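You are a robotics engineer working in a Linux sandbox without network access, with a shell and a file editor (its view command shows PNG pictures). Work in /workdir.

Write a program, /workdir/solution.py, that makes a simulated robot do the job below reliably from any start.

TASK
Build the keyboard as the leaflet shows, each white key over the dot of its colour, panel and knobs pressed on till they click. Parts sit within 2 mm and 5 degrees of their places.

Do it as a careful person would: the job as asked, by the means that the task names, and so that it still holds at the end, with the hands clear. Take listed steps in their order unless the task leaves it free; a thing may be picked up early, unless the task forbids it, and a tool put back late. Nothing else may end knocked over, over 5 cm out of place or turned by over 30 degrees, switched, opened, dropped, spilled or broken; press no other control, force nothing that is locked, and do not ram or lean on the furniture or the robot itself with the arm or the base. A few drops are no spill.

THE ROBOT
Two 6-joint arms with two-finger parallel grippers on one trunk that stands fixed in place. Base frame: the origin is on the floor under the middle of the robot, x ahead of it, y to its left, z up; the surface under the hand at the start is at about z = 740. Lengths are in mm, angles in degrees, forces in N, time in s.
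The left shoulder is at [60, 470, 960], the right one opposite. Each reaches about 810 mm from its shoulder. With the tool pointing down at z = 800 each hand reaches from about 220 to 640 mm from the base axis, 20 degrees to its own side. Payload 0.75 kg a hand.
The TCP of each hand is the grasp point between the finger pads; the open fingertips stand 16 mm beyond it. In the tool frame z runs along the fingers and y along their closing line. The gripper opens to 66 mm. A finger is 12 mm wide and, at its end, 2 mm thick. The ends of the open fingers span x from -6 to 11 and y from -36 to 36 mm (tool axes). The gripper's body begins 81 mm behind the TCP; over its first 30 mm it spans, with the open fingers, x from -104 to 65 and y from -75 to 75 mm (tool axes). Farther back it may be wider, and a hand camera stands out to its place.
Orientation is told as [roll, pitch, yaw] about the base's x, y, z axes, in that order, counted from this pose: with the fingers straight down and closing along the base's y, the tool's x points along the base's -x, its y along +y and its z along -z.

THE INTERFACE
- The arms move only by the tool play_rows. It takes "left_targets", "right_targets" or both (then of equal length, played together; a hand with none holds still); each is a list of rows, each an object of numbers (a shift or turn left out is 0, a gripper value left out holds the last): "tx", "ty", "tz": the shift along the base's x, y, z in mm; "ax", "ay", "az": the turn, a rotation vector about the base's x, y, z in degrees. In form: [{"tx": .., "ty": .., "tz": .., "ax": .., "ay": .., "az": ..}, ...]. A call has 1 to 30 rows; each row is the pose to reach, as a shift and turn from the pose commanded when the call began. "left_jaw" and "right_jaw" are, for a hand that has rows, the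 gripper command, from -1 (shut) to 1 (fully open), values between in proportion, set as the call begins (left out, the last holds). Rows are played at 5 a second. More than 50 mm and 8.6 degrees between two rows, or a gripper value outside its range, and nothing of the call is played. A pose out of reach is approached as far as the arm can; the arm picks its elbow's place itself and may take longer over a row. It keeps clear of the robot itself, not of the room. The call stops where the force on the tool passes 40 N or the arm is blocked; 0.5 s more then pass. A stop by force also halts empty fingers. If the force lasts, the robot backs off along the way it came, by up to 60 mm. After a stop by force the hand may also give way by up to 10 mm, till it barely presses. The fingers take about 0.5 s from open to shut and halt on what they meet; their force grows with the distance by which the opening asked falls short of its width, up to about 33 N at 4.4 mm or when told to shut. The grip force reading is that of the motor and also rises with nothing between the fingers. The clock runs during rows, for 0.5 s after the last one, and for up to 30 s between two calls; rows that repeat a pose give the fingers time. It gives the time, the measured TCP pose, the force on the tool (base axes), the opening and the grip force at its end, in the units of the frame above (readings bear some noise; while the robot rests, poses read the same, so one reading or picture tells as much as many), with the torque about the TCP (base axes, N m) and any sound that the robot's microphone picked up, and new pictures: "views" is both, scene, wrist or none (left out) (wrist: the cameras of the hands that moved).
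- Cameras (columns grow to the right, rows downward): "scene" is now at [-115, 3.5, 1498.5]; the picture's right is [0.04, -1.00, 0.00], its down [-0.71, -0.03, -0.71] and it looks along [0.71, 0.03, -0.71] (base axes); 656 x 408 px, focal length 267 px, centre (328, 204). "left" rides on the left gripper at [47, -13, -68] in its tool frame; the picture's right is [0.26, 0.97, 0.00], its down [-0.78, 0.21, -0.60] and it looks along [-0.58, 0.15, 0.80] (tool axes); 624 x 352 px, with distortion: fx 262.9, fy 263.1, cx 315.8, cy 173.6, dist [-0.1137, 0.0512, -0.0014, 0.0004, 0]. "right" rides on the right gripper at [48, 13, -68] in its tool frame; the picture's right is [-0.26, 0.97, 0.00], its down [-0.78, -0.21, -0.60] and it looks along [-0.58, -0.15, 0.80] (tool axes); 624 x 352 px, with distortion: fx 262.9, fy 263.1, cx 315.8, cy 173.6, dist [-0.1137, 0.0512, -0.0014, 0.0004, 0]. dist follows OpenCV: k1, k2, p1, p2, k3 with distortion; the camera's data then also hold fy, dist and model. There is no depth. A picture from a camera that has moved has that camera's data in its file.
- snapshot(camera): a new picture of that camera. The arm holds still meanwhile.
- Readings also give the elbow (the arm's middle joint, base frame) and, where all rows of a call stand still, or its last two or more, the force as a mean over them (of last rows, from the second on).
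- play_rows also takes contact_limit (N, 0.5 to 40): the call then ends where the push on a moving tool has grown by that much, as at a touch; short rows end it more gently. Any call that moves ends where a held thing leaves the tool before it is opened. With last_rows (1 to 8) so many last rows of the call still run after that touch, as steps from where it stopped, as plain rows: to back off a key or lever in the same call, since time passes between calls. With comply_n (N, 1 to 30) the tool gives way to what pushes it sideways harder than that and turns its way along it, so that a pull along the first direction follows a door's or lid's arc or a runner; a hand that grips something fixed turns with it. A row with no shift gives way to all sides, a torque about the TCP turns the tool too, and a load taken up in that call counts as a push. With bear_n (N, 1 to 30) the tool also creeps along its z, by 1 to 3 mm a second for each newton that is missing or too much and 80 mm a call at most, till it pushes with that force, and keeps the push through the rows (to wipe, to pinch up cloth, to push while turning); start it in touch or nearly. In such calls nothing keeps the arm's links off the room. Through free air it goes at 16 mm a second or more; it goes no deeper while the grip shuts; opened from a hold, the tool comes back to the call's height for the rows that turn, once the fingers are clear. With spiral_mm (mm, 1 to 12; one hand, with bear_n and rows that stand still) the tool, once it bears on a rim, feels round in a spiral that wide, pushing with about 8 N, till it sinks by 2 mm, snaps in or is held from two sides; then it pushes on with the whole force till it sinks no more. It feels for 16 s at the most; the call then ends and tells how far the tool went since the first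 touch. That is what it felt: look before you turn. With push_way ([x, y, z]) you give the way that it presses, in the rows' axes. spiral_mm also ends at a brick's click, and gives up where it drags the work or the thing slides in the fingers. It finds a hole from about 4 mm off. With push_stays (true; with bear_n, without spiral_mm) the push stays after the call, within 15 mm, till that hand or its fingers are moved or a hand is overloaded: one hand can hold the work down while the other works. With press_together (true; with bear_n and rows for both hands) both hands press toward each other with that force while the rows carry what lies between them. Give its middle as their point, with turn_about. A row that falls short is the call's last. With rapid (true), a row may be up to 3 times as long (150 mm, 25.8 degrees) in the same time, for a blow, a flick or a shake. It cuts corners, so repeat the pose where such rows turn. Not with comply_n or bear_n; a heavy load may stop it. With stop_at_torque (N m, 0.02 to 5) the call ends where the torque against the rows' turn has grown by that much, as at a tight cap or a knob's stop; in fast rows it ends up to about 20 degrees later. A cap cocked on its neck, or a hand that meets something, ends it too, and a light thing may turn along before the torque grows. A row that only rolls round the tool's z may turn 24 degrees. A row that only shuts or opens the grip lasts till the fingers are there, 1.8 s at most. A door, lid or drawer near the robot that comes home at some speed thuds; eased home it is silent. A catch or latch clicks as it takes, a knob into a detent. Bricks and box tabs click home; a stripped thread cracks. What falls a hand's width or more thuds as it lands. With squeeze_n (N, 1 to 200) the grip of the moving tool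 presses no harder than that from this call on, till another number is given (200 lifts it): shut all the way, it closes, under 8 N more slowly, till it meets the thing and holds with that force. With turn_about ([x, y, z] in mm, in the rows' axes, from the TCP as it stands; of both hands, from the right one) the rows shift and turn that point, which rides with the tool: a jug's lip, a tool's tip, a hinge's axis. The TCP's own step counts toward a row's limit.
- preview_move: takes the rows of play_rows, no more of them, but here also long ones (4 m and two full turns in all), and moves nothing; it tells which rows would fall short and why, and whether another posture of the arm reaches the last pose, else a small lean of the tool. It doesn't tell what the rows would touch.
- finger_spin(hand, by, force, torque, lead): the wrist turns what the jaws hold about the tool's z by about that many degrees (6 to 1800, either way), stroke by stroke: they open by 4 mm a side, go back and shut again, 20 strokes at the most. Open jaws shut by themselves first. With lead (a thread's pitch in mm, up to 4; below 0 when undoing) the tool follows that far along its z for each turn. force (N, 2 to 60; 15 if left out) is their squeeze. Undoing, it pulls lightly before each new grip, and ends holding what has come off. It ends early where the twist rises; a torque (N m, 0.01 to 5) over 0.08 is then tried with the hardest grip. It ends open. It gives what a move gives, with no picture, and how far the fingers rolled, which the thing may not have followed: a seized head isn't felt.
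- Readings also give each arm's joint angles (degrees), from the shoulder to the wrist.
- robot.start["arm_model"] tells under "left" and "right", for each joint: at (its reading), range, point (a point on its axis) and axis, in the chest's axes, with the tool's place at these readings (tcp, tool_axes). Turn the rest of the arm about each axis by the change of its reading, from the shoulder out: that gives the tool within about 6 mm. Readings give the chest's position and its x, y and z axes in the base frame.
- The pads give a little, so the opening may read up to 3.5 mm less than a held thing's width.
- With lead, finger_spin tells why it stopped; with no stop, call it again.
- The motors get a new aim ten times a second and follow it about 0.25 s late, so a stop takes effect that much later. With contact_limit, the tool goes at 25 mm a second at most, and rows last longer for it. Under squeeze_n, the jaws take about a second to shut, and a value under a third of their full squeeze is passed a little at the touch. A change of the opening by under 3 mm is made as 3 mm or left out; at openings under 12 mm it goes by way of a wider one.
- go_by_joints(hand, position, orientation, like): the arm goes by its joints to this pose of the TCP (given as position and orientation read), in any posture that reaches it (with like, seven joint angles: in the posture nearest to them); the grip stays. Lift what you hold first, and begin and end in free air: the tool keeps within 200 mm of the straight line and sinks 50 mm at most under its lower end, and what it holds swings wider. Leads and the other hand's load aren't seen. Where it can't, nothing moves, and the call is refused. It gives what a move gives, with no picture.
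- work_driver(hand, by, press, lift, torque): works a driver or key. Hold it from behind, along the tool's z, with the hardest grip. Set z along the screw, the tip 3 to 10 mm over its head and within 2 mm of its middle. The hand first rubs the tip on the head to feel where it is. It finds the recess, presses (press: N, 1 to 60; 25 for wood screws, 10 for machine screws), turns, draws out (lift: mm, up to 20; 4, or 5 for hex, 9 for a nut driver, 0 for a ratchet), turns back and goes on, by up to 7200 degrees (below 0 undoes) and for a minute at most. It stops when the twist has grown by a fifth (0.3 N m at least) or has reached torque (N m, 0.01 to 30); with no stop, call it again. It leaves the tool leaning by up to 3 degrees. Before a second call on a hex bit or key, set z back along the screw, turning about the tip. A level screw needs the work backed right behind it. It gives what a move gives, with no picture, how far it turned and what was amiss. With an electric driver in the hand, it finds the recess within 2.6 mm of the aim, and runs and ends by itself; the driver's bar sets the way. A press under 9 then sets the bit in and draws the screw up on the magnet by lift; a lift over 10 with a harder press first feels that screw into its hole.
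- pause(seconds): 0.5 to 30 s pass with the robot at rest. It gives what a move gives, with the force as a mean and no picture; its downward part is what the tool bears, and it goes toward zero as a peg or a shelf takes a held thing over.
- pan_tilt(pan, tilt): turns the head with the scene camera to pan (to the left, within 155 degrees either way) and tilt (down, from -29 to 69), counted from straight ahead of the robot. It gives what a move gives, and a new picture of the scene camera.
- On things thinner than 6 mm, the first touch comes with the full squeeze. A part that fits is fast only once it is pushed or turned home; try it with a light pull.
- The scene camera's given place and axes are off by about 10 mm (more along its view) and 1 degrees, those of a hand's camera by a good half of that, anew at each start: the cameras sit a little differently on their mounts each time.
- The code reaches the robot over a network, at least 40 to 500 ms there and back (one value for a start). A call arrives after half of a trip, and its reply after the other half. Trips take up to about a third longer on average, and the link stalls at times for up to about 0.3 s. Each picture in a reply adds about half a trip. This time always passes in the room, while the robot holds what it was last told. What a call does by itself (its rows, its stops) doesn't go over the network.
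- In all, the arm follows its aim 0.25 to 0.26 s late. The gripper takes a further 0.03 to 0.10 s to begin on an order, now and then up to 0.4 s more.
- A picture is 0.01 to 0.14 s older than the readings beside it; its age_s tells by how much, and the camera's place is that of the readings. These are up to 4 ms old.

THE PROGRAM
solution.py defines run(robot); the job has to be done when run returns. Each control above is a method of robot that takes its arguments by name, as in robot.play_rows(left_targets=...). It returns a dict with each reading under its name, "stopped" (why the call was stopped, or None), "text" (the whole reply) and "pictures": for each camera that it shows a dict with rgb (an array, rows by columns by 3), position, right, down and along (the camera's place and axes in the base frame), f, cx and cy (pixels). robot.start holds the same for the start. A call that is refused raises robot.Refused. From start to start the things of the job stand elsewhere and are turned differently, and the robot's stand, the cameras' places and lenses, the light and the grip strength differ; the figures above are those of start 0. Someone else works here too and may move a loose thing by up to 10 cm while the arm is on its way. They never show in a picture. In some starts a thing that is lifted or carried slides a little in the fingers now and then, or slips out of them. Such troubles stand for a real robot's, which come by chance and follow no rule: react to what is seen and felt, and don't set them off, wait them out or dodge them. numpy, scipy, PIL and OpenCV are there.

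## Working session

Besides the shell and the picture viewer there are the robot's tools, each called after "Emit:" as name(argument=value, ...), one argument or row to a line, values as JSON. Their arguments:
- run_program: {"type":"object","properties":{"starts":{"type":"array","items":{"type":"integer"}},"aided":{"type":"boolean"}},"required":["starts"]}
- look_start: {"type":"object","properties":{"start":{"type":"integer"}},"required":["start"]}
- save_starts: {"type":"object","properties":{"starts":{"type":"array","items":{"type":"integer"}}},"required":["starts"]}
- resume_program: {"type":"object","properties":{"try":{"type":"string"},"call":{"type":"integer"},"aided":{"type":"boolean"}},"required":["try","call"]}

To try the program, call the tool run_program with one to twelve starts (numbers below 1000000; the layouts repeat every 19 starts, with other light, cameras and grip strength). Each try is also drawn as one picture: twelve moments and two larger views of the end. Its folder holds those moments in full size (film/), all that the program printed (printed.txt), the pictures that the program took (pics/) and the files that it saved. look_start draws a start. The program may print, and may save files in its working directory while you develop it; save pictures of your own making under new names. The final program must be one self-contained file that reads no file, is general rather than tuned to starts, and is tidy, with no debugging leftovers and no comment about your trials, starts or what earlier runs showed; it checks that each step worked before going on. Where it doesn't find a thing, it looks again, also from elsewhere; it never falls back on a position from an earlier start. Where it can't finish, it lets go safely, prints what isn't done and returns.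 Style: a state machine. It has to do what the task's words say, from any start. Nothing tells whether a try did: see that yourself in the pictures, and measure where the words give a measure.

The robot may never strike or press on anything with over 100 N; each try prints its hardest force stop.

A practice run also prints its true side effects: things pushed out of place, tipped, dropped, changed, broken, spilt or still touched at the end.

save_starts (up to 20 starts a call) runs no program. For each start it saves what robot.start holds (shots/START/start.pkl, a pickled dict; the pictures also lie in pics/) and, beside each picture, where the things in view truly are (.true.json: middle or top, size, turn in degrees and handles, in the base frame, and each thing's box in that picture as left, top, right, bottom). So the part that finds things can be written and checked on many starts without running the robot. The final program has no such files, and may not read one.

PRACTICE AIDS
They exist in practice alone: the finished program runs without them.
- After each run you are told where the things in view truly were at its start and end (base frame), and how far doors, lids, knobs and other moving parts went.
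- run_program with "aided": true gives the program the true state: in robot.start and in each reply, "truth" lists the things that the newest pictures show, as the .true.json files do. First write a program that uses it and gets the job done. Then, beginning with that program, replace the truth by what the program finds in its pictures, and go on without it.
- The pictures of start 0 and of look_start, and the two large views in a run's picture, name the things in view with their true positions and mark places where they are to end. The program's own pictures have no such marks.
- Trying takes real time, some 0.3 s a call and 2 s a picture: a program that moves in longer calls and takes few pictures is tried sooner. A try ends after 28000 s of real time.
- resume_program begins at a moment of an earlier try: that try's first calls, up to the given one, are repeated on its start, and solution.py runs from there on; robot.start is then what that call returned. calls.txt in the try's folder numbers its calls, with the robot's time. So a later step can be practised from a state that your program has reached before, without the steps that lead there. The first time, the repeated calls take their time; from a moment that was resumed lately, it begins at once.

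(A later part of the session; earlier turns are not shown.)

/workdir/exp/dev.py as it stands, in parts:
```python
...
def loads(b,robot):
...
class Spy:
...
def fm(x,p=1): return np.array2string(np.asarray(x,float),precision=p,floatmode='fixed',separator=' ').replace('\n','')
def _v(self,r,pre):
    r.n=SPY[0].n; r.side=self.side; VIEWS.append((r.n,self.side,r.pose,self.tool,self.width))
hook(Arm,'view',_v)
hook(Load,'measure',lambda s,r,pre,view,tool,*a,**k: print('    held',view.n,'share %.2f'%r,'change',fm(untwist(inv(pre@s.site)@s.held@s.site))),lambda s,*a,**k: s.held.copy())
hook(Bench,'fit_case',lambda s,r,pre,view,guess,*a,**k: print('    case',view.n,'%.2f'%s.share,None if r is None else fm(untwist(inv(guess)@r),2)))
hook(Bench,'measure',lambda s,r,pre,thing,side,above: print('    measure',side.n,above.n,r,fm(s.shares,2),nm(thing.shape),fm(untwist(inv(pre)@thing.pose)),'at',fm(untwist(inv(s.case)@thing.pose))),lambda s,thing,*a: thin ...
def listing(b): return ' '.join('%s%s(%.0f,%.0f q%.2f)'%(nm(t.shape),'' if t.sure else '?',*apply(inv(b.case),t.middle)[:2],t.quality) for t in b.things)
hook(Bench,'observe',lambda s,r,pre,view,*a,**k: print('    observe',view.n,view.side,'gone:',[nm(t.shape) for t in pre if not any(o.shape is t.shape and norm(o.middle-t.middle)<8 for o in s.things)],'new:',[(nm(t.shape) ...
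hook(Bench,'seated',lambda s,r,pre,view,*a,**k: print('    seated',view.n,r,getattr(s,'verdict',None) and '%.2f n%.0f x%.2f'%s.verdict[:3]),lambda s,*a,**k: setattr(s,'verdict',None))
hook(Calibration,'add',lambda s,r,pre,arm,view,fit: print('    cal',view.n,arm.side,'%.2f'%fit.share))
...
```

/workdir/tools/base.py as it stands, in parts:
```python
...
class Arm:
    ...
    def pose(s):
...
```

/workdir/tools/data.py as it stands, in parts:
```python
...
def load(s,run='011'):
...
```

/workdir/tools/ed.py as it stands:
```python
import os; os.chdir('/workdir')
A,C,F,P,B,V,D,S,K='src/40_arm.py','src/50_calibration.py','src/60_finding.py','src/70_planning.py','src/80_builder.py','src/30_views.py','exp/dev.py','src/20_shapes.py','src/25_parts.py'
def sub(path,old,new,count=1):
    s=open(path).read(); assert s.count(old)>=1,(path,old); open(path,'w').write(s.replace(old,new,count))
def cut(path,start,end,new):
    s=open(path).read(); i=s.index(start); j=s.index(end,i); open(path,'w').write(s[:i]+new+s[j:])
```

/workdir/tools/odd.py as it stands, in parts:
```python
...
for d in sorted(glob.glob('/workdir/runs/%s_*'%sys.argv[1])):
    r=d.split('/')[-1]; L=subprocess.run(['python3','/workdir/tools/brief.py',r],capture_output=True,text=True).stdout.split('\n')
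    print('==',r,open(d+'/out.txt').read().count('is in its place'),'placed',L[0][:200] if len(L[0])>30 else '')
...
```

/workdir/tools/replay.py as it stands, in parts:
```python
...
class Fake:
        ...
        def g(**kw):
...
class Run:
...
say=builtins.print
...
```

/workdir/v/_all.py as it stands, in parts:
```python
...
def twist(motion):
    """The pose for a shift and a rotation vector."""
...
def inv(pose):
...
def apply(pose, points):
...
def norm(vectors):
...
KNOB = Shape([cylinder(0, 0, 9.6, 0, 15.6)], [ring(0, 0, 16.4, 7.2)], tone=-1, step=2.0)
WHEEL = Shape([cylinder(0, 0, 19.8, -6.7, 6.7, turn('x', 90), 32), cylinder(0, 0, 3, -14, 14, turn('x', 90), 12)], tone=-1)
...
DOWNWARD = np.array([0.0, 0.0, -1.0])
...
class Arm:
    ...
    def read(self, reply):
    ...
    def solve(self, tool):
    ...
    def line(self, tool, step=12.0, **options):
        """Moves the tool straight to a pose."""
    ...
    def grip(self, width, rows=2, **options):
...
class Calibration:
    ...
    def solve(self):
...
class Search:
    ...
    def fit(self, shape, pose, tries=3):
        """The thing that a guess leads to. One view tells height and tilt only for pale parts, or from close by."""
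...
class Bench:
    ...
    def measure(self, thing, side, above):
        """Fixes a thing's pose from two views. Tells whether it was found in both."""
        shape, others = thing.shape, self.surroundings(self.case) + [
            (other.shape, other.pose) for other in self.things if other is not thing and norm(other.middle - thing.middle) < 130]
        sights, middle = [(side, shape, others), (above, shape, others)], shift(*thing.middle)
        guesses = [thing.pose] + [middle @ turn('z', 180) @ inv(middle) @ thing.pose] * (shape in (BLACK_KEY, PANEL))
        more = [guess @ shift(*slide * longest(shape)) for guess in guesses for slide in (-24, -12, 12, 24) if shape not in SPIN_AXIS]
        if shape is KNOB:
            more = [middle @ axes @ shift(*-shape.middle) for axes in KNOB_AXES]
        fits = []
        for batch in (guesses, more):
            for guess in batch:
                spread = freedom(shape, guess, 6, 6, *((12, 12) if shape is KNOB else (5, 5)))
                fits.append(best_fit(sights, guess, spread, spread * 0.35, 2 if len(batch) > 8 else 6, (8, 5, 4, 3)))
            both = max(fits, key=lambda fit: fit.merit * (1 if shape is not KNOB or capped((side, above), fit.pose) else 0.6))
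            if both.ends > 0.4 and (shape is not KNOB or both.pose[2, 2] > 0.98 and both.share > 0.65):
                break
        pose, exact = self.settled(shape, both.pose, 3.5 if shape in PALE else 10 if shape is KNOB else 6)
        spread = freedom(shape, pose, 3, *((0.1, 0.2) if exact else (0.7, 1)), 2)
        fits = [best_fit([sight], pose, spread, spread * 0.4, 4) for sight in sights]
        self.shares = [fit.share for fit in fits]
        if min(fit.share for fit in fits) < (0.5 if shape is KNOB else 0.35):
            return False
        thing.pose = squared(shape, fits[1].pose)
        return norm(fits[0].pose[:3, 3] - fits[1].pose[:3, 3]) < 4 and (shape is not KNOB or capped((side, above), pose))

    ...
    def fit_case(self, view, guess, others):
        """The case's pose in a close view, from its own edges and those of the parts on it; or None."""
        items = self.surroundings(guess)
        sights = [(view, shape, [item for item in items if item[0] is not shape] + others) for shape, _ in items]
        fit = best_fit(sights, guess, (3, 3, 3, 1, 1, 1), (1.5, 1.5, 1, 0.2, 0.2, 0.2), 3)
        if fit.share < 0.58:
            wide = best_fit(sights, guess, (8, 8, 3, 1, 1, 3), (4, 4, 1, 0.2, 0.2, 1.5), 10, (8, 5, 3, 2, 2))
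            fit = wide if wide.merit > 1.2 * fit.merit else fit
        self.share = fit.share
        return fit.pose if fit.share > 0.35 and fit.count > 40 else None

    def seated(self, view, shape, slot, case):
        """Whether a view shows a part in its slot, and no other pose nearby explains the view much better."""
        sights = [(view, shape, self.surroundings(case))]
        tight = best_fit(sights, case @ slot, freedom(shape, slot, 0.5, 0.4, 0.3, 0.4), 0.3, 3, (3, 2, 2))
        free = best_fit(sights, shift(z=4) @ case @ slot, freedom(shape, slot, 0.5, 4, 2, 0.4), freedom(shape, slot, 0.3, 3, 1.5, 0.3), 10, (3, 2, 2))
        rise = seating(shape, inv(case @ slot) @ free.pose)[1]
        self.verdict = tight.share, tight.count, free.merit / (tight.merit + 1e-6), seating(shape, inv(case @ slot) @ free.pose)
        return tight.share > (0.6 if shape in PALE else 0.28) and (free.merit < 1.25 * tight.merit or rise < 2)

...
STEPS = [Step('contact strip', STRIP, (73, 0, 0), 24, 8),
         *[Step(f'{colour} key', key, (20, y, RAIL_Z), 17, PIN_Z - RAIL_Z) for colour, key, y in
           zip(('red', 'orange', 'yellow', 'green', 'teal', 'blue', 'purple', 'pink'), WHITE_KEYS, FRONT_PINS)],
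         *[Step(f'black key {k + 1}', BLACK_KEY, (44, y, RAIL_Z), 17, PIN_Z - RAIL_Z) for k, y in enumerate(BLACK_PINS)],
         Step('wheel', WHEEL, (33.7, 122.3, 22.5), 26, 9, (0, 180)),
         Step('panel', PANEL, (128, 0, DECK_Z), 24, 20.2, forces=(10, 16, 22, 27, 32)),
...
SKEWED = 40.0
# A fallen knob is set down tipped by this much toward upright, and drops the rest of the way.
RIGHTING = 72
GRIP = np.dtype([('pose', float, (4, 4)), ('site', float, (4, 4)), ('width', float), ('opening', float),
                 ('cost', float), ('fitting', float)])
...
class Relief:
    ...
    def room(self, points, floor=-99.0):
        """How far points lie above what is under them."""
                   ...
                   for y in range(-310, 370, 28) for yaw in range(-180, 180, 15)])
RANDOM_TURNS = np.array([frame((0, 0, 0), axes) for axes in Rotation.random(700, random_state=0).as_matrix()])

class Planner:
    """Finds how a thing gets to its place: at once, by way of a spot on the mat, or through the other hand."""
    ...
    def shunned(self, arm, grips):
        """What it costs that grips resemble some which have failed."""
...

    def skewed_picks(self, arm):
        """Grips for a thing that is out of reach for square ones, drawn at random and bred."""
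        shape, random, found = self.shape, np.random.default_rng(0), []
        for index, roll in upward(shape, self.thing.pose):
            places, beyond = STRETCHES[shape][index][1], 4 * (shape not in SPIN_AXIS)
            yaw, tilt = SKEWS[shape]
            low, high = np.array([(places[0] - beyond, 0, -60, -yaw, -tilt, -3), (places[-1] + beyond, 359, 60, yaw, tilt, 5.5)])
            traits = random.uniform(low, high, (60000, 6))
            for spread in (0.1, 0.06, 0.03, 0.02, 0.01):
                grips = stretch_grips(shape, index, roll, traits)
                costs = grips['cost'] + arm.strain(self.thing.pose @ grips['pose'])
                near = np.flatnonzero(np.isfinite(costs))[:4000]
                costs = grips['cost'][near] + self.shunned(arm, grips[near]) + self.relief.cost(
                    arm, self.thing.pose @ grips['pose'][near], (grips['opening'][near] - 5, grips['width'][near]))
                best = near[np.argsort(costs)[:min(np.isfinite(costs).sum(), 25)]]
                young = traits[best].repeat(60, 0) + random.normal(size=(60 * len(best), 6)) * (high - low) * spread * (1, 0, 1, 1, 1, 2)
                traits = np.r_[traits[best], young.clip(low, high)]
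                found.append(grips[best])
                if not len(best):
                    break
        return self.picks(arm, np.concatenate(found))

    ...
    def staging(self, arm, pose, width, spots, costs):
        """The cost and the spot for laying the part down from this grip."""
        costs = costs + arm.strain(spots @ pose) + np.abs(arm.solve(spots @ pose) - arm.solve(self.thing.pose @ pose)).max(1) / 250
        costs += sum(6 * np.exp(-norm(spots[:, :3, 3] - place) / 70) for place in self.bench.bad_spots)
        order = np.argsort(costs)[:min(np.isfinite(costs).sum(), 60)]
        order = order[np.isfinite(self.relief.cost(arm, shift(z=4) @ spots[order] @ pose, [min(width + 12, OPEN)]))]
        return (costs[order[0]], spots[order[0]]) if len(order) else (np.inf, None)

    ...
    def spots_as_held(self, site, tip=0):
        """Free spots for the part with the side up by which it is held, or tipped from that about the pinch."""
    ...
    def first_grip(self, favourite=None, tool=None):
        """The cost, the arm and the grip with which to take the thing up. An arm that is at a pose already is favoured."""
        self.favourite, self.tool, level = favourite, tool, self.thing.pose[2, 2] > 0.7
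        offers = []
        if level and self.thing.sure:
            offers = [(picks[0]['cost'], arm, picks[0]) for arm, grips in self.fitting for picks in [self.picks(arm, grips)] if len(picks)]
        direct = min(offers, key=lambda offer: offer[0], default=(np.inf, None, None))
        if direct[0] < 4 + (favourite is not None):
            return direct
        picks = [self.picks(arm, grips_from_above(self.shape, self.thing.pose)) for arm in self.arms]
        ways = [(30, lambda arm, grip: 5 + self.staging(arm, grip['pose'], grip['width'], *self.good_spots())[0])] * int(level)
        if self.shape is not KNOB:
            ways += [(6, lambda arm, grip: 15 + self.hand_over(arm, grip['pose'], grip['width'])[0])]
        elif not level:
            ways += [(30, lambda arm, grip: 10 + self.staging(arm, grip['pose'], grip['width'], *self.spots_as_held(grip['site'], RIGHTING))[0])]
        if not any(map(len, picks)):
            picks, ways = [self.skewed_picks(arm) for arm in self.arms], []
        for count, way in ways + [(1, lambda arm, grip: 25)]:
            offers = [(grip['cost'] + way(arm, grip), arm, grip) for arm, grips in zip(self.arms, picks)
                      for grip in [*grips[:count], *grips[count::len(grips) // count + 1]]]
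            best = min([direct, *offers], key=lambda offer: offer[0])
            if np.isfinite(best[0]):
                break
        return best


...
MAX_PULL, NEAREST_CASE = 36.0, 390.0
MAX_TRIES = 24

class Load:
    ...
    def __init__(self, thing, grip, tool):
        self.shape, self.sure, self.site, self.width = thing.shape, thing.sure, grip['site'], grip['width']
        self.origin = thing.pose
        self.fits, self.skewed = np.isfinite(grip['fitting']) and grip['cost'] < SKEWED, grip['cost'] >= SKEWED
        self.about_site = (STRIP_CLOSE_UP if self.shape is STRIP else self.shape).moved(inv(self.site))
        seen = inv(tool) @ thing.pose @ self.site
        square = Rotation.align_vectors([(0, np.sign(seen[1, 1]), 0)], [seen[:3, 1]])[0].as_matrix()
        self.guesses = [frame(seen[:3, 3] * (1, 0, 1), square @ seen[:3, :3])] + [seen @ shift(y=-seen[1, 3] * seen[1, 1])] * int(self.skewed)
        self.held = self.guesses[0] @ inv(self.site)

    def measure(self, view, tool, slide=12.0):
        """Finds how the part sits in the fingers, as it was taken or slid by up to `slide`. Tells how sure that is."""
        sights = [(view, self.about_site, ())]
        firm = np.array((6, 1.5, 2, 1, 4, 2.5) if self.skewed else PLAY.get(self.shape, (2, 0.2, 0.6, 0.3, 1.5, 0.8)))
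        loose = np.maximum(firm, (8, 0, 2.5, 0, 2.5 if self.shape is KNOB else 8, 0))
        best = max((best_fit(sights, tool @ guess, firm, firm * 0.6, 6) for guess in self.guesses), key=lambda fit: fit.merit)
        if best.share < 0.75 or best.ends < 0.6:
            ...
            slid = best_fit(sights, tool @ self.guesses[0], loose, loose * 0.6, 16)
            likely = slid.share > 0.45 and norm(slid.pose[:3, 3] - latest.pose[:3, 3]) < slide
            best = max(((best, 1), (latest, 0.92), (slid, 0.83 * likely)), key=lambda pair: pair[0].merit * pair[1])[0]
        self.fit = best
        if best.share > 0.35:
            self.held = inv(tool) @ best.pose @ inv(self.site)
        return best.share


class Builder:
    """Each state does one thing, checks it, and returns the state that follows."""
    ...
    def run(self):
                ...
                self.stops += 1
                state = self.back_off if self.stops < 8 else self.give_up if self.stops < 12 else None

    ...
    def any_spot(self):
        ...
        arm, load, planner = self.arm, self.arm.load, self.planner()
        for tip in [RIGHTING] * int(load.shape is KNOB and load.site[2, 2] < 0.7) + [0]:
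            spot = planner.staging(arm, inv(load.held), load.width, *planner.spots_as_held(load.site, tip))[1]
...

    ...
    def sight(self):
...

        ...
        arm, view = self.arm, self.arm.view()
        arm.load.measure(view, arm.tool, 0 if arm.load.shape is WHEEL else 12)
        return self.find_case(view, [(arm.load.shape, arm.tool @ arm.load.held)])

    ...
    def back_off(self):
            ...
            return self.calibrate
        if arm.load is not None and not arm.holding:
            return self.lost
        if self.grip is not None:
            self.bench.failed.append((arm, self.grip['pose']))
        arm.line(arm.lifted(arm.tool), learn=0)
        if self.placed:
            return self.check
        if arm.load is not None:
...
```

```bash
cd /workdir; cat > /tmp/e1.py <<'E'
import sys; sys.path.insert(0,'/workdir/tools')
from ed import *
sub(P,'''    def skewed_picks(self, arm):''','''    def jam(self, grips):
        """For each grip, the part of the thing that would run into something as the fingers turn it into line."""
        shape, sites, tools = self.shape, self.thing.pose @ grips['site'], self.thing.pose @ grips['pose']
        core = apply(self.thing.pose, shape.middle + LATTICE * ((shape.high - shape.low) / 2 - 4.5).clip(0))
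        skews = np.arctan(np.cross(sites[:, :3, 1], tools[:, :3, 1])[:, 2] / (sites[:, :3, 1] * tools[:, :3, 1]).sum(1))
        pivots = sites[:, None, :3, 3]
        turned = pivots + (core - pivots) @ Rotation.from_rotvec(np.outer(skews, DOWNWARD)).as_matrix()
        return ((self.relief.room(turned) < 0) & (self.relief.room(core) > 0)).mean(1)

    def skewed_picks(self, arm):''')
sub(P,'''                costs = grips['cost'][near] + self.shunned(arm, grips[near])''','''                if not len(near):
                    break
                grips['cost'][near] += 30 * self.jam(grips[near])
                costs = grips['cost'][near] + self.shunned(arm, grips[near])''')
sub(P,'''        shape, random, found = self.shape, np.random.default_rng(0), []''','''        shape, random, found = self.shape, np.random.default_rng(0), [np.zeros(0, GRIP)]''')
sub(P,'''RANDOM_TURNS =''','''LATTICE = np.mgrid[-1:1:9j, -1:1:5j, -1:1:2j].reshape(3, -1).T
RANDOM_TURNS =''')
sub(P,'''        costs += sum(6 * np.exp(-norm(spots[:, :3, 3] - place) / 70) for place in self.bench.bad_spots)
''','''        costs += 5 * (1 + (spots @ pose)[:, 2, 2])
        costs += sum(6 * np.exp(-norm(spots[:, :3, 3] - place) / 70) for place in self.bench.bad_spots)
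''')
sub(P,'''# A fallen knob is set down tipped by this much toward upright, and drops the rest of the way.
RIGHTING = 72''','''# A fallen knob is set down tipped toward upright by the first of these that works, and drops the rest of the way.
RIGHTING = (72, 64, 56)''')
sub(P,"self.spots_as_held(grip['site'], RIGHTING))","self.spots_as_held(grip['site'], RIGHTING[0]))")
sub(B,"for tip in [RIGHTING] * int(load.shape is KNOB and load.site[2, 2] < 0.7) + [0]:","for tip in RIGHTING * int(load.shape is KNOB and load.site[2, 2] < 0.7) + (0,):")
sub(B,'''    def measure(self, view, tool, slide=12.0):
        """Finds how the part sits in the fingers, as it was taken or slid by up to `slide`. Tells how sure that is."""''',
'''    def measure(self, view, tool, may_slide=True):
        """Finds how the part sits in the fingers: as it was taken, or slid a little since."""''')
sub(B,"likely = slid.share > 0.45 and norm(slid.pose[:3, 3] - latest.pose[:3, 3]) < slide","likely = may_slide and slid.share > 0.45 and norm(slid.pose[:3, 3] - latest.pose[:3, 3]) < (12 if self.skewed else 6)")
sub(B,"arm.load.measure(view, arm.tool, 0 if arm.load.shape is WHEEL else 12)","arm.load.measure(view, arm.tool, arm.load.shape is not WHEEL)")
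sub(B,'''        if arm.load is not None and not arm.holding:
            return self.lost
        if self.grip is not None:
            self.bench.failed.append((arm, self.grip['pose']))
''','''        if self.grip is not None:
            self.bench.failed.append((arm, self.grip['pose']))
        if arm.load is not None and not arm.holding:
            return self.lost
''')
sub(B,"state = self.back_off if self.stops < 8 else self.give_up if self.stops < 12 else None","state = self.back_off if self.stops < MAX_STOPS else self.give_up if self.stops < MAX_STOPS + 4 else None")
sub(B,"MAX_TRIES = 24","MAX_TRIES, MAX_STOPS = 24, 14")
E
python3 /tmp/e1.py; cat tools/chain.py; cat tools/lib.py | head -20
```

```text
from plan import *
def chain(s,only=None,jit=None):
    B=layout(s); b=Builder(R); b.bench=B; out=[]; t0=time.time()
    if jit is not None:
        M=shift(*jit[:2]); B.case=B.mat=M@B.case
        for t in B.things: t.pose=M@t.pose
    for st in STEPS[int(os.environ.get('FROM',0)):]:
        b.steps=[st]; b.next_step(); txt=st.name[:3]+':'
        c=[t for t in B.things if t.shape is st.shape]
        if not c: out.append(txt+'none'); B.fitted.append(st.shape.moved(st.slots[0])); continue
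        b.use=lambda arm: setattr(b,'arm',arm)
        for k in range(5):
            if b.choose().__name__!='inspect': txt+='NOGRIP'; B.things.remove(c[0]) if c[0] in B.things else 0; break
            a=b.arm; tool=b.thing.pose@b.grip['pose']; a.joints=a.solve(shift(z=32)@tool); a.load=Load(b.thing,b.grip,tool); a.width=a.load.width; B.take(b.thing)
            txt+=a.side[0]+'~'*int(a.load.skewed); r=b.carry().__name__
            if r=='hand_over':
                pose,g=b.plan; o=b.arms[1-b.arms.index(a)]; old=a.load; a.load=None; a=b.arm=o; a.joints=a.solve(pose@g['pose']); a.load=Load(Thing(st.shape,pose,1,square=False),g,pose@g['pose']); a.load.fits=False; a.load.origin=old.origin; a.width=a.load.width
                txt+='H'; r=b.carry().__name__
            org=a.load.origin; a.load=None
            if r=='approach': break
            if r=='stage':
                txt+='BACK' if b.plan is org else ''
                B.things.append(Thing(st.shape,B.settled(st.shape,b.plan,25)[0],.75)); txt+='(%.0f)'%angle_between(b.plan[:3,2],(0,0,1)) if st.shape is KNOB else ''
            else: txt+=r.upper(); break
        else: txt+='LOOP'
        out.append(txt); B.fitted.append(st.shape.moved(st.slots[0]))
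    print(s,round(time.time()-t0),' '.join(out),flush=True)
if __name__=='__main__':
    for s in map(int,sys.argv[1].split(',')): chain(s,jit=np.array(sys.argv[2].split(','),float) if len(sys.argv)>2 else None)
import glob,pickle,sys,os,time,json
_src=''.join(open(f).read() for f in sorted(glob.glob('/workdir/src/*.py')) if os.path.basename(f)<os.environ.get('UPTO','99'))
open('/workdir/v/_all.py','w').write(_src)
exec(compile(_src,'/workdir/v/_all.py','exec'))
np.set_printoptions(linewidth=200,suppress=True,precision=2)
def show(view,items=(),sc=2,crop=None,gamma=1):
    """items: (shape,pose[,blockers])"""
    im=np.clip(view.rgb,0,255); im=(255*(im/255)**gamma).astype(np.uint8)
    im=np.ascontiguousarray(im[...,::-1]); im[view.free==0]=im[view.free==0]*.7+[60,0,0]
    im=cv2.resize(im,None,fx=sc,fy=sc,interpolation=cv2.INTER_CUBIC)
    for it in items:
        p,_,b=view.visible(*it)
        for q,bb in zip(view.project(apply(it[1],p)),b):
            cv2.circle(im,tuple(np.round(((q+.5)*sc-.5)*16).astype(int)),14,(0,0,255) if bb.any() else (0,255,255),-1,cv2.LINE_AA,4)
    if crop is not None:
        l,t,r,b=[int(max(0,c*sc)) for c in crop]; im=im[t:b,l:r]
    return im
def montage(ims,cols,out='/workdir/v/a.png'):
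    h=max(i.shape[0] for i in ims); w=max(i.shape[1] for i in ims); rows=-(-len(ims)//cols)
    M=np.zeros((rows*h,min(cols,len(ims))*w,3),np.uint8)
```

```bash
cd /workdir/tools; cat > t1.py <<'E'
from replay import *
R=Run('026_start169')
for nme,n,blob in R.states:
    if nme=='pick' and n in (417,427,435):
        b=loads(blob,Spy(Fake(R,n))); t=b.thing; b.bench.failed=[]; t0=time.time()
        P=Planner(b.arms,b.bench,b.step,t); c,a,g=P.first_grip()
        loc=inv(g['site'])@g['pose']
        e=Rotation.from_matrix(loc[:3,:3]).as_euler('XZY',degrees=True)
        tool=t.pose@g['pose']; ic=inv(b.bench.case)
        def tips(tool,w): return [apply(ic@tool,np.array([(9.1,s*w/2,16.2),(-0.6,s*w/2,16.2)])) for s in (1,-1)]
        say(n,'cost %.1f'%g['cost'],'jam',P.jam(g[None] if hasattr(g,'__getitem__') and False else np.array([g])),'tilt,yaw,lean',fm(e),'site',fm(g['site'][:3,3]),'open',round(g['opening']),'key',fm(apply(ic,t.middle)),round(time.time()-t0,1))
        say('   plan open',[fm(x[x[:,2].argmin()]) for x in tips(tool,g['opening'])],'shut',[fm(x[x[:,2].argmin()]) for x in tips(tool,22)],fm(a.solve(tool),0))
E
python3 t1.py; (python3 chain.py 0,1,2,3,4,5,6,7,8,9 > /tmp/c1.txt 2>&1 &) ; timeout 560 python3 chain.py 10,11,12,13,14,15,16,17,18; cat /tmp/c1.txt
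```

```text
417 cost 46.2 jam [0.01] tilt,yaw,lean [159.6  19.9  41.6] site [24.0  0.0  9.4] open 46 key [ 237.1 -265.5   -6.5] 1.2
   plan open ['[ 256.7 -280.8  -12.6]', '[ 213.8 -266.0   -9.0]'] shut ['[ 245.6 -277.0  -11.6]', '[ 224.9 -269.8   -9.9]'] [-1. 68. 41. 39. 67. 97.]
427 cost 45.7 jam [0.] tilt,yaw,lean [171.5   4.4  28.1] site [74.9  0.0 11.0] open 32 key [ 242.3 -258.6  -11.4] 1.0
   plan open ['[ 260.4 -218.5  -10.5]', '[ 228.7 -214.3  -15.3]'] shut ['[ 255.3 -217.8  -11.3]', '[ 233.8 -215.0  -14.5]'] [ 8. 68. 39. 26. 61. 95.]
435 cost 46.9 jam [0.03] tilt,yaw,lean [178.9  16.0  24.6] site [ 8.0  0.0 12.5] open 40 key [ 235.3 -254.0  -11.5] 1.1
   plan open ['[ 253.3 -284.2   -9.8]', '[ 214.9 -273.2  -10.5]'] shut ['[ 244.7 -281.7  -10.0]', '[ 223.5 -275.6  -10.4]'] [  4.  66.  40.  22.  67. 104.]
10 9 con:r~r red:lr ora:r yel:r gre:r tea:lr blu:r pur:lr pin:r bla:lr bla:lr bla:lr bla:lr bla:lr whe:r pan:l~r kno:r kno:r kno:r
11 8 con:r red:ll ora:r yel:lr gre:r tea:lr blu:r pur:lr pin:r bla:NOGRIP bla:lr bla:lr bla:lr bla:lr whe:rl pan:lr kno:r kno:r kno:r
12 7 con:r red:l ora:r yel:r gre:r tea:lr blu:r pur:lr pin:r bla:r bla:lr bla:lr bla:lr bla:lr whe:rl pan:lr kno:r kno:r kno:r(90)l(0)r
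13 13 con:r red:lr ora:r yel:r gre:rr tea:lHr blu:rr pur:r pin:rHr bla:r bla:lr bla:lr bla:lr bla:lr whe:r pan:l~r kno:r kno:r kno:r
14 4 con:r red:l ora:r yel:l gre:r tea:lr blu:rr pur:lr pin:r bla:l bla:l bla:l bla:lr bla:lr whe:rl pan:lr kno:r kno:r kno:r(108)r(18)r
15 3 con:r red:l ora:r yel:l gre:r tea:lr blu:r pur:lr pin:r bla:l bla:l bla:l bla:lr bla:lr whe:rl pan:lr kno:r kno:r kno:r
16 3 con:r red:l ora:r yel:l gre:r tea:lr blu:r pur:lr pin:r bla:l bla:l bla:l bla:lr bla:lr whe:rl pan:lr kno:r kno:r kno:r
17 6 con:r red:l ora:r yel:lr gre:r tea:lr blu:r pur:lr pin:r~r bla:l~Hl bla:r bla:r bla:lr bla:lr whe:rl pan:lr kno:r kno:r kno:r
18 5 con:r red:l ora:r yel:l~Hr gre:r tea:l blu:r pur:lr pin:r bla:l bla:l bla:l bla:l bla:lr whe:rl pan:l kno:r kno:r kno:r(90)r(0)r
0 8 con:r red:l ora:r yel:rr gre:r tea:lr blu:r pur:lr pin:r bla:l bla:lr bla:lr bla:lr bla:lr whe:r pan:lr kno:r kno:r kno:r
1 4 con:r red:l ora:r yel:l gre:r tea:lr blu:r pur:lr pin:r bla:NOGRIP bla:l bla:l bla:lr bla:lr whe:rl pan:lr kno:r kno:r kno:r
2 4 con:r red:l ora:r yel:l gre:r tea:lr blu:r pur:lr pin:r bla:l bla:l bla:l bla:lr bla:lr whe:rl pan:lr kno:r kno:r kno:r
3 7 con:r red:l ora:r yel:r gre:r tea:lr blu:rr pur:lr pin:r bla:NOGRIP bla:lr bla:lr bla:lr bla:lr whe:rl pan:lr kno:r kno:r kno:r
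4 10 con:r red:lr ora:r yel:r gre:r tea:lr blu:r pur:lr pin:r bla:r~r bla:lr bla:lr bla:lr bla:lr whe:r pan:lr kno:r kno:r kno:r
5 7 con:r red:lr ora:r yel:r gre:rr tea:lr blu:r pur:lr pin:r bla:r bla:lr bla:lr bla:lr bla:lr whe:r pan:lr kno:r kno:r kno:r
6 7 con:r red:l ora:r yel:r gre:r tea:lr blu:r pur:lr pin:r bla:r bla:lr bla:lr bla:lr bla:lr whe:r pan:lr kno:r~(90)r kno:r kno:l(18)r
7 3 con:r red:l ora:r yel:l gre:r tea:lr blu:r pur:lr pin:r bla:l bla:l bla:r bla:lr bla:lr whe:rl pan:lr kno:r kno:r kno:r
8 3 con:r red:l ora:r yel:l gre:r tea:lr blu:r pur:lr pin:r bla:l bla:l bla:l bla:l bla:lr whe:rl pan:l kno:r kno:r kno:r(90)r(0)r
```

```bash
cd /workdir; sed -i 's/+= 30 \* self.jam/+= 100 * self.jam/' src/70_planning.py; cd tools; python3 t1.py; cd ..; ls exp tools; cat exp/only.py; cat tools/mkres*.py 2>/dev/null
```

```text
417 cost 46.6 jam [0.] tilt,yaw,lean [-23.2 -16.7 137.6] site [24.0  0.0  9.4] open 45 key [ 237.1 -265.5   -6.5] 1.0
   plan open ['[ 213.9 -267.3  -10.2]', '[ 257.3 -279.6  -11.7]'] shut ['[ 225.0 -270.4  -10.6]', '[ 246.2 -276.4  -11.3]'] [ -1.  68.  42.  43.  67. -89.]
427 cost 45.3 jam [0.] tilt,yaw,lean [170.8  -0.5  22.2] site [55.8  0.0 11.0] open 31 key [ 242.3 -258.6  -11.4] 0.9
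   plan open ['[ 259.3 -236.5  -10.6]', '[ 228.4 -235.1  -15.6]'] shut ['[ 254.7 -236.2  -11.3]', '[ 233.0 -235.3  -14.8]'] [ 8. 69. 35. 19. 65. 95.]
435 cost 47.1 jam [0.] tilt,yaw,lean [173.6   3.9  24.1] site [24.7  0.0 13.3] open 37 key [ 235.3 -254.0  -11.5] 0.9
   plan open ['[ 253.5 -263.4   -6.6]', '[ 217.0 -260.9  -10.6]'] shut ['[ 246.1 -262.9   -7.4]', '[ 224.3 -261.4   -9.8]'] [ 5. 67. 38. 22. 67. 92.]
exp:
body.py
cals.py
collect.py
dev.py
drop.py
only.py
peck.py
pos.py
pre.py
slack.py
sub.py

tools:
ba0.py
ba1.py
ba2.py
base.py
body.py
body2.py
body3.py
brief.py
build.sh
chain.py
data.py
det.py
det2.py
dots.py
ed.py
edge.py
ev.py
far.py
far2.py
far3.py
fing.py
fing2.py
fing3.py
fing4.py
force.py
held.py
held2.py
kin0.py
lib.py
maps.py
mkdrop.py
mosaic.py
odd.py
oor.py
pecks.py
pfit.py
pics.py
plan.py
rect.py
rectavg.py
replay.py
rum.py
seat.py
slides.py
slips.py
sv.py
svall.sh
t.py
t1.py
t2.py
tab.py
tab2.py
up.py

def setup(robot):
    b=Builder(robot); b.steps=[x for x in STEPS if x.name in ('black key 1',)]; return b
```

```bash
cd /workdir; cat src/75_fallen.py src/50_calibration.py src/10_frames.py src/20_shapes.py; grep -n "\.fit\b\|\.fits\b\|\.shares\|\.verdict" tools/rum.py tools/held*.py tools/seat.py | head
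```

```text
# ---------------------------------------------------------------- parts that have fallen into the case

WAYS = 12


def stray_edges(view, known):
    """For each of some directions, a map of the edges that the known shapes don't account for."""
    level = cv2.GaussianBlur(np.log(view.rgb.clip(0) + 15), (0, 0), 0.8)
    dx, dy = (cv2.Sobel(level, cv2.CV_32F, *order) / 8 for order in ((1, 0), (0, 1)))
    maps = np.array([norm(dy * np.cos(angle) - dx * np.sin(angle)) for angle in np.arange(WAYS, dtype=np.float32) * np.pi / WAYS])
    crests = maps.max(0) > 0.55 * cv2.dilate(maps.max(0), np.ones((3, 3)))
    maps = np.clip((maps - 1.5 * np.roll(maps, WAYS // 2, 0) - 0.012) / 0.04, 0, 1) * crests
    expected = np.zeros(maps.shape, np.uint8)
    for shape, pose in known:
        points, tangents, _ = view.visible(shape, pose, [item for item in known if item[0] is not shape])
        for a, b in zip(*(view.project(apply(pose, points + reach * tangents)) for reach in (-2, 2))):
            for way in np.arange(-1, 2) + round(heading(b - a) * WAYS / 180):
                cv2.line(expected[way % WAYS], np.int32(a + 0.5), np.int32(b + 0.5), 1, 4)
    return np.where(expected | (view.free == 0), 0.25, maps).astype(np.float32)


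class Rummage:
    """Finds a part that lies anyhow in or on the case: a swarm of resting poses is bred to match stray edges."""

    def __init__(self, bench, shape, views):
        self.bench, self.shape, self.views = bench, shape, views
        self.known = bench.surroundings(bench.case) + [(thing.shape, thing.pose) for thing in bench.things]
        self.relief, self.random = Relief(bench), np.random.default_rng(0)
        self.rows = self.random.permutation(shape.samples)[:140]
        self.maps = [stray_edges(view, self.known) for view in views]

    def poses(self, states):
        """States are x, y, yaw and roll, then the rise and pitch beyond lying at rest on what is underneath."""
        x, y, yaw, roll, rise, pitch = states.T
        local = (self.rows[:50, :3] - self.shape.middle) @ Rotation.from_euler('ZX', np.c_[yaw, roll], degrees=True).inv().as_matrix()
        depths = -self.relief.room(apply(self.bench.case, local + np.c_[x, y, 0 * x][:, None]))
        along = self.rows[:50, 0] - self.shape.middle[0]
        slopes = np.arange(-30, 31, 6) * (self.shape.high[0] > 30)
        heights = np.array([(depths + along * np.sin(np.radians(slope))).max(1) + abs(slope) / 50 for slope in slopes])
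        poses = np.tile(SAME, (len(x), 1, 1))
        poses[:, :3, :3] = Rotation.from_euler('ZYX', np.c_[yaw, slopes[heights.argmin(0)] + pitch, roll], degrees=True).as_matrix()
        poses[:, :3, 3] = np.c_[x, y, heights.min(0) + rise.clip(-12, 14)]
        return self.bench.case @ poses @ shift(*-self.shape.middle)

    def scores(self, poses, maps, count):
        rows, scores = self.rows[:count].astype(np.float32), 0
        for view, evidence in zip(self.views, maps):
            into = (inv(view.pose) @ poses).astype(np.float32)
            points, tangents, first, second = (rows[:, k:k + 3] @ into[:, :3, :3].transpose(0, 2, 1) for k in (0, 3, 6, 9))
            points += into[:, None, :3, 3]
            first, second = (np.einsum('ijk,ijk->ij', normals, points) < 0 for normals in (first, second))
            weight = (first != second) + (first & second & (rows[:, 12] == 0)) * np.where((rows[:, 6:9] == rows[:, 9:12]).all(1), 1, 0.3)
            flat = points[..., :2] / points[..., 2:]
            along = tangents[..., :2] - flat * tangents[..., 2:]
            way = np.round(np.arctan2(along[..., 1], along[..., 0]) * WAYS / np.pi).astype(int) % WAYS
            column, row = np.moveaxis(np.clip(view.f * flat + view.centre + 0.5, 0, np.subtract(view.free.shape[::-1], 1)).astype(int), -1, 0)
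            scores += (weight * norm(along) * (evidence[way, row, column] - 0.25)).sum(1)
        return scores

    def find(self, guesses):
        """The best fit among the poses bred and the ones guessed."""
        random, rolls = self.random, (0, 0, 90, -90, 180, *TIPPED.get(self.shape, ()))
        low, high, count = (-55, -140), (185, 185), 40000
        states = np.c_[random.uniform(low, high, (count, 2)), random.uniform(0, 360, count), random.choice(rolls, count), np.zeros((count, 2))]
        for blur in (3, 3, 2.5, 2, 2, 1.5, 1, 1):
            maps = [np.array([cv2.GaussianBlur(cv2.dilate(layer, np.ones((2 * int(blur) - 1,) * 2)), (0, 0), blur) for layer in evidence])
                    for evidence in self.maps]
            scores = np.concatenate([self.scores(self.poses(part), maps, 70 if blur > 2 else 140)
                                     for part in np.array_split(states, len(states) // 2000)])
            states = states[np.argsort(-scores)]
            best = states[np.sort(np.unique(np.round(states[:, :4] / (14, 14, 30, 45)), axis=0, return_index=True)[1])[:int(50 * blur)]]
            states = best[np.arange(8000) % len(best)]
            young = states[len(best):]
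            young += random.normal(size=young.shape) * (1, 1, 1.2, 3, 1.5, 1.5) * blur * random.random((len(young), 1)) * 1.5
            leap = random.random((3, len(young))) < 0.15
            young[:, :2] += (leap[0] * random.normal(size=len(young)) * 0.25 * norm(self.shape.high - self.shape.low))[:, None] * np.c_[
                np.cos(np.radians(young[:, 2])), np.sin(np.radians(young[:, 2]))]
            young[:, :2] = young[:, :2].clip(low, high)
            young[leap[1], 2] += 180
            young[leap[2], 3] = random.choice(rolls, leap[2].sum())
        sights = [(view, self.shape, self.known) for view in self.views]
        self.fits = [best_fit(sights, pose, freedom(self.shape, pose, 4, 4, 8, 5), 1, 3, (4, 3, 2, 2)) for pose in [*self.poses(best[:8]), *guesses]]
        return max(self.fits, key=lambda fit: fit.merit)

# ---------------------------------------------------------------- calibration

def redness(view):
    red, green, blue = cv2.split(view.rgb)
    return (np.clip((red - 1.75 * np.maximum(green, blue) - 5) / 10, -1, 1) * view.free).astype(np.float32)


def spot_case(view):
    """The case's rough pose in a picture of the whole table, or None."""
    evidence = redness(view)
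    _, _, stats, centres = cv2.connectedComponentsWithStats(cv2.dilate(np.uint8(evidence > 0), np.ones((5, 5))))
    found = []
    for centre in centres[1:][stats[1:, 4] > 150]:
        x, y, _ = view.ground(centre, MAT_Z + 25)
        if 200 < x < 800 and abs(y) < 600:
            poses = [shift(x, y, MAT_Z + 10.5) @ turn('z', yaw) @ shift(-64, -23) for yaw in range(-40, 41, 5)]
            for reach in (30, 5):
                best = match(view, evidence, CASE_LAYERS, poses, reach, margin=12)[0]
                poses = [best[1] @ shift(64, 23) @ turn('z', yaw) @ shift(-64, -23) for yaw in range(-6, 7)]
            found += [best] if best[1][0, 3] > 250 else []
    score, pose = max(found, key=lambda result: result[0], default=(0, None))
    return pose if score > 500 * (view.f / 270) ** 2 else None


def fit_case_from_afar(view, guess):
    """Fits the case in a picture of a camera whose pose is known only roughly."""
    evidence = redness(view)
    for reach, yaws in ((90, range(-12, 13, 3)), (10, range(-3, 4))):
        poses = [guess @ shift(64, 23, z) @ turn('z', yaw) @ shift(-64, -23) for yaw in yaws for z in (-14, 0, 14)]
        guess = match(view, evidence, CASE_LAYERS, poses, reach, margin=12)[0][1]
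    random, best = np.random.default_rng(0), None
    for attempt in range(14):
        start = guess @ shift(64, 23) @ twist(random.normal(size=6) * (3, 3, 5, 2.5, 2.5, 1) * bool(attempt)) @ shift(-64, -23)
        fit = Fit([(view, CASE, ())], guess, (15, 15, 15, 5, 5, 5), (10, 7, 5, 3, 2, 2), start)
        best = fit if best is None or fit.count > best.count else best
        if best.share > 0.5 and attempt > 2:
            break
    return best


def fit_mount(arm, views):
    """Finds where the camera sits from the fingers' outlines. Tells whether it did."""
    for view in views:
        view.pose, view.free = MOUNTS[arm.side], view.inside
    sights = [(view, FingerOutline(view.width), ()) for view in views]
    random, best = np.random.default_rng(0), None
    for attempt in range(60):
        start = twist(random.normal(size=6) * (5, 4, 6, 0.3, 0.3, 0.3) * bool(attempt))
        fit = Fit(sights, SAME, (5, 5, 7, 1, 1, 1), (30, 20, 10, 5, 3, 2, 2), start)
        best = fit if best is None or fit.count > best.count else best
        if best.share > 0.7 and attempt > 5:
            break
    arm.mount = inv(best.pose) @ MOUNTS[arm.side]
    return best.share > 0.5


class Calibration:
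    """Finds the case's pose and the errors of the joints' readings from the hand cameras' sights of the case."""
    SPREAD = np.r_[30, 30, 1.0, 0.1, 0.1, 3, np.tile(np.r_[[2.5] * 6, 0.8, 0.5, 0.8, 0.3, 0.3, 0.3], 2)]

    def __init__(self, arms, case):
        self.arms, self.guess, self.case = arms, case, case
        self.values, self.sights = np.zeros(30), []

    def add(self, arm, view, fit):
        floor = np.diag(np.array([0.3, 0.3, 0.3, 0.07, 0.07, 0.07]) ** 2)
        spread = 2 * np.linalg.inv(fit.information[:6, :6] + 1e-4 * np.eye(6)) + floor
        self.sights.append((arm, view.joints, inv(view.pose) @ fit.pose, np.linalg.inv(np.linalg.cholesky(spread))))

    def misfit(self, values):
        self.case = self.guess @ twist(values[:6])
        for arm, own in zip(self.arms, values[6:].reshape(2, 12)):
            arm.offsets, arm.seat = own[:6], twist(own[6:])
        errors = [weight @ untwist(inv(arm.tool_at(q) @ arm.mount @ seen) @ self.case) for arm, q, seen, weight in self.sights]
        return np.r_[np.ravel(errors), values / self.SPREAD]

    def solve(self):
        self.values = least_squares(self.misfit, self.values, loss='soft_l1', f_scale=2, max_nfev=25).x
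        return self.misfit(self.values)[:6 * len(self.sights)].reshape(-1, 6)


# ---------------------------------------------------------------- frames

SAME = np.eye(4)


def frame(position, axes):
    pose = np.eye(4)
    pose[:3, :3], pose[:3, 3] = axes, position
    return pose


def shift(x=0.0, y=0.0, z=0.0):
    pose = np.eye(4)
    pose[:3, 3] = x, y, z
    return pose


def turn(axis, angle):
    i, j = {'x': (1, 2), 'y': (2, 0), 'z': (0, 1)}[axis]
    pose = np.eye(4)
    pose[i, i] = pose[j, j] = np.cos(np.radians(angle))
    pose[j, i] = np.sin(np.radians(angle))
    pose[i, j] = -pose[j, i]
    return pose


def twist(motion):
    """The pose for a shift and a rotation vector."""
    return frame(motion[:3], cv2.Rodrigues(np.radians(motion[3:6]))[0])


def untwist(pose):
    return np.r_[pose[:3, 3], Rotation.from_matrix(pose[:3, :3]).as_rotvec(degrees=True)]


def inv(pose):
    return frame(-pose[:3, :3].T @ pose[:3, 3], pose[:3, :3].T)


def apply(pose, points):
    return np.asarray(points, float) @ pose[:3, :3].T + pose[:3, 3]


def norm(vectors):
    return np.linalg.norm(vectors, axis=-1)


def heading(vector):
    return np.degrees(np.arctan2(vector[1], vector[0]))


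def angle_between(a, b):
    return np.degrees(np.arccos(np.clip(np.dot(a, b) / (norm(a) * norm(b)), -1, 1)))


# ---------------------------------------------------------------- shapes

class Solid:
    """A convex prism over an anticlockwise outline, or a frustum from it up to a second one."""

    def __init__(self, outline, bottom, top, place=SAME, smooth=False, roof=None):
        n = len(outline)
        foot, roof = np.c_[outline, np.full(n, bottom)], np.c_[outline if roof is None else roof, np.full(n, top)]
        sides = np.cross(np.roll(foot, -1, 0) - foot, roof - foot)
        self.corners = apply(place, np.r_[foot, roof])
        self.normals = np.r_[sides / norm(sides)[:, None], [[0, 0, -1], [0, 0, 1]]] @ place[:3, :3].T
        self.offsets = (self.normals @ self.corners.T).max(1)
        self.edges = []
        for i in range(n):
            j = (i + 1) % n
            self.edges += [(i, j, i, n, False), (n + i, n + j, i, n + 1, False), (j, n + j, i, j, smooth)]

    def moved(self, pose):
        other = copy.copy(self)
        other.corners, other.normals = apply(pose, self.corners), self.normals @ pose[:3, :3].T
        other.offsets = self.offsets + other.normals @ pose[:3, 3]
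        return other

    def depth(self, points):
        """How far points lie inside (negative: outside)."""
        return (self.offsets - points @ self.normals.T).min(-1)

    def hides(self, points, eye):
        room = self.offsets - 0.15 - points @ self.normals.T
        rate = (eye - points) @ self.normals.T
        reach = room / np.where(np.abs(rate) < 1e-9, 1e-9, rate)
        enter = np.where(rate < 0, reach, 0).max(1)
        return np.maximum(enter, 0) < np.where(rate >= 0, reach, 1).min(1)


def rectangle(x0, x1, y0, y1):
    return [(x0, y0), (x1, y0), (x1, y1), (x0, y1)]


def box(x0, x1, y0, y1, z0, z1):
    return Solid(rectangle(x0, x1, y0, y1), z0, z1)


def circle(x, y, radius, count):
    angles = np.arange(count) * 2 * np.pi / count
    return np.c_[x + radius * np.cos(angles), y + radius * np.sin(angles)]


def cylinder(x, y, radius, z0, z1, place=SAME, count=24):
    return Solid(circle(x, y, radius * (1 + 3.3 / count ** 2), count), z0, z1, place, smooth=True)


def ring(x, y, z, radius, facing=1):
    """Edge samples of a flat round mark: point, tangent, the two faces' normals, smoothness."""
    flat = circle(0, 0, 1, 16 if radius > 4 else 10)
    return [np.r_[x + radius * c, y + radius * s, z, -s * facing, c * facing, 0, 0, 0, facing, 0, 0, facing, 0] for c, s in flat]


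class Shape:
    """A union of solids with samples along its creases. Tone: 1 for white, -1 for black, else 0."""

    def __init__(self, solids, marks=(), tone=0, step=3.0):
        self.solids, self.tone = solids, tone
        rows = []
        for solid in solids:
            for i, j, first, second, smooth in solid.edges:
                a, b = solid.corners[i], solid.corners[j]
                count = max(1, round(norm(b - a) / step))
                rest = np.r_[(b - a) / norm(b - a), solid.normals[first], solid.normals[second], smooth]
                rows += [np.r_[a + (b - a) * (k + 0.5) / count, rest] for k in range(count)]
        rows = np.array(rows)
        covered = [self.depth(rows[:, :3] + 0.1 * sign * (rows[:, 6:9] - rows[:, 9:12]) * (1 - rows[:, 12:])) > 0
                   for sign in (1, -1)]
        buried = self.depth(rows[:, :3] + 0.1 * (rows[:, 6:9] + rows[:, 9:12])) > 0
        rows = rows[~buried & ((covered[0] == covered[1]) | (rows[:, 12] > 0))]
        self.samples = np.array(list(rows) + [row for mark in marks for row in mark])
        self.corners = np.concatenate([solid.corners for solid in solids])
        self.low, self.high = self.corners.min(0), self.corners.max(0)
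        self.middle = (self.low + self.high) / 2

    def moved(self, pose):
        other = copy.copy(self)
        other.solids, other.corners = [solid.moved(pose) for solid in self.solids], apply(pose, self.corners)
        ways = self.samples[:, 3:12].reshape(-1, 3, 3) @ pose[:3, :3].T
        other.middle = apply(pose, self.middle)
        other.samples = np.c_[apply(pose, self.samples[:, :3]), ways.reshape(-1, 9), self.samples[:, 12]]
        return other

    def depth(self, points):
        return np.max([solid.depth(points) for solid in self.solids], 0)

    def hides(self, points, eye):
        return np.any([solid.hides(points, eye) for solid in self.solids], 0)


tools/rum.py:11:    say(d,name,ns,'%.0fs'%(time.time()-t0),'share %.2f ends %.2f'%(f.share,f.ends),fm(untwist(inv(B.case)@f.pose),0),' | '.join('%.2f '%x.merit+fm(apply(inv(B.case)@x.pose,sh.middle),0) for x in r.fits[:5]))
tools/held2.py:15:        line+=' | %.2f %.2f g%.2f %s'%(s,L.fit.ends,L.fit.glare,fm(ch))
tools/seat.py:12:        b.bench.verdict=None
tools/seat.py:13:        r=b.bench.seated(v,b.step.shape,slot,b.case); vd=b.bench.verdict
```

```bash
cd /workdir; cat > /tmp/e2.py <<'E'
import sys; sys.path.insert(0,'/workdir/tools')
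from ed import *
L='src/75_fallen.py'
sub(B,"        self.fit = best\n","")
sub(B,"inv(self.site)\n        return best.share\n","inv(self.site)\n")
sub(F,"        self.shares = [fit.share for fit in fits]\n","")
sub(F,"        self.share = fit.share\n","")
cut(F,"        self.verdict = ","        return tight.share","")
sub(L,"np.c_[x, y, 0 * x][:, None]","np.c_[x, y, np.zeros_like(x)][:, None]")
sub(L,"        self.fits = [best_fit(","        fits = [best_fit(")
sub(L,"max(self.fits, key","max(fits, key")
sub(C,'''    def misfit(self, values):
        self.case = self.guess @ twist(values[:6])
        for arm, own in zip(self.arms, values[6:].reshape(2, 12)):
            arm.offsets, arm.seat = own[:6], twist(own[6:])
''','''    def adopt(self, values):
        self.values, self.case = values, self.guess @ twist(values[:6])
        for arm, own in zip(self.arms, values[6:].reshape(2, 12)):
            arm.offsets, arm.seat = own[:6], twist(own[6:])

    def misfit(self, values):
        self.adopt(values)
''')
cut(C,"        self.values = least_squares","\n\n\n" if "\n\n\n" in open(C).read().split("self.values = least_squares")[1] else ".reshape(-1, 6)","        self.adopt(least_squares(self.misfit, self.values, loss='soft_l1', f_scale=2, max_nfev=25).x)")
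s=open(C).read().replace(".x).reshape(-1, 6)",".x)"); open(C,'w').write(s)
# wrapper
sub(D,"def _v(self,r,pre):",'''FITS=[]
_best_fit=best_fit
def best_fit(*a,**k):
    f=_best_fit(*a,**k); FITS.append(f); del FITS[:-12]; return f
def held_fit(s,tool):
    return min(FITS[-5:],key=lambda f: np.abs(f.pose-tool@s.held@s.site).sum())
def _v(self,r,pre):''')
sub(D,"view.n,'share %.2f'%r,'change'","view.n,'share %.2f'%held_fit(s,tool).share,'change'")
sub(D,"view.n,'%.2f'%s.share,None","view.n,'%.2f'%next((f for f in FITS if f.pose is r),FITS[-1]).share,None")
sub(D,"fm(s.shares,2)","fm([f.share for f in FITS[-2:]],2)")
sub(D,"getattr(s,'verdict',None) and '%.2f n%.0f x%.2f'%s.verdict[:3]),lambda s,*a,**k: setattr(s,'verdict',None))","'%.2f n%.0f x%.2f'%(FITS[-2].share,FITS[-2].count,FITS[-1].merit/(FITS[-2].merit+1e-6))))")
E
python3 /tmp/e2.py; tail -12 src/50_calibration.py; cat > exp/only.py <<'E'

def setup(robot):
    b=Builder(robot); b.steps=[x for x in STEPS if x.name in ('contact strip','pink key')]; return b
E
tools/build.sh "exp/pre.py exp/dev.py exp/only.py"
```

```text
        for arm, own in zip(self.arms, values[6:].reshape(2, 12)):
            arm.offsets, arm.seat = own[:6], twist(own[6:])

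    def misfit(self, values):
        self.adopt(values)
        errors = [weight @ untwist(inv(arm.tool_at(q) @ arm.mount @ seen) @ self.case) for arm, q, seen, weight in self.sights]
        return np.r_[np.ravel(errors), values / self.SPREAD]

    def solve(self):
        self.adopt(least_squares(self.misfit, self.values, loss='soft_l1', f_scale=2, max_nfev=25).x)


2369 solution.py
```

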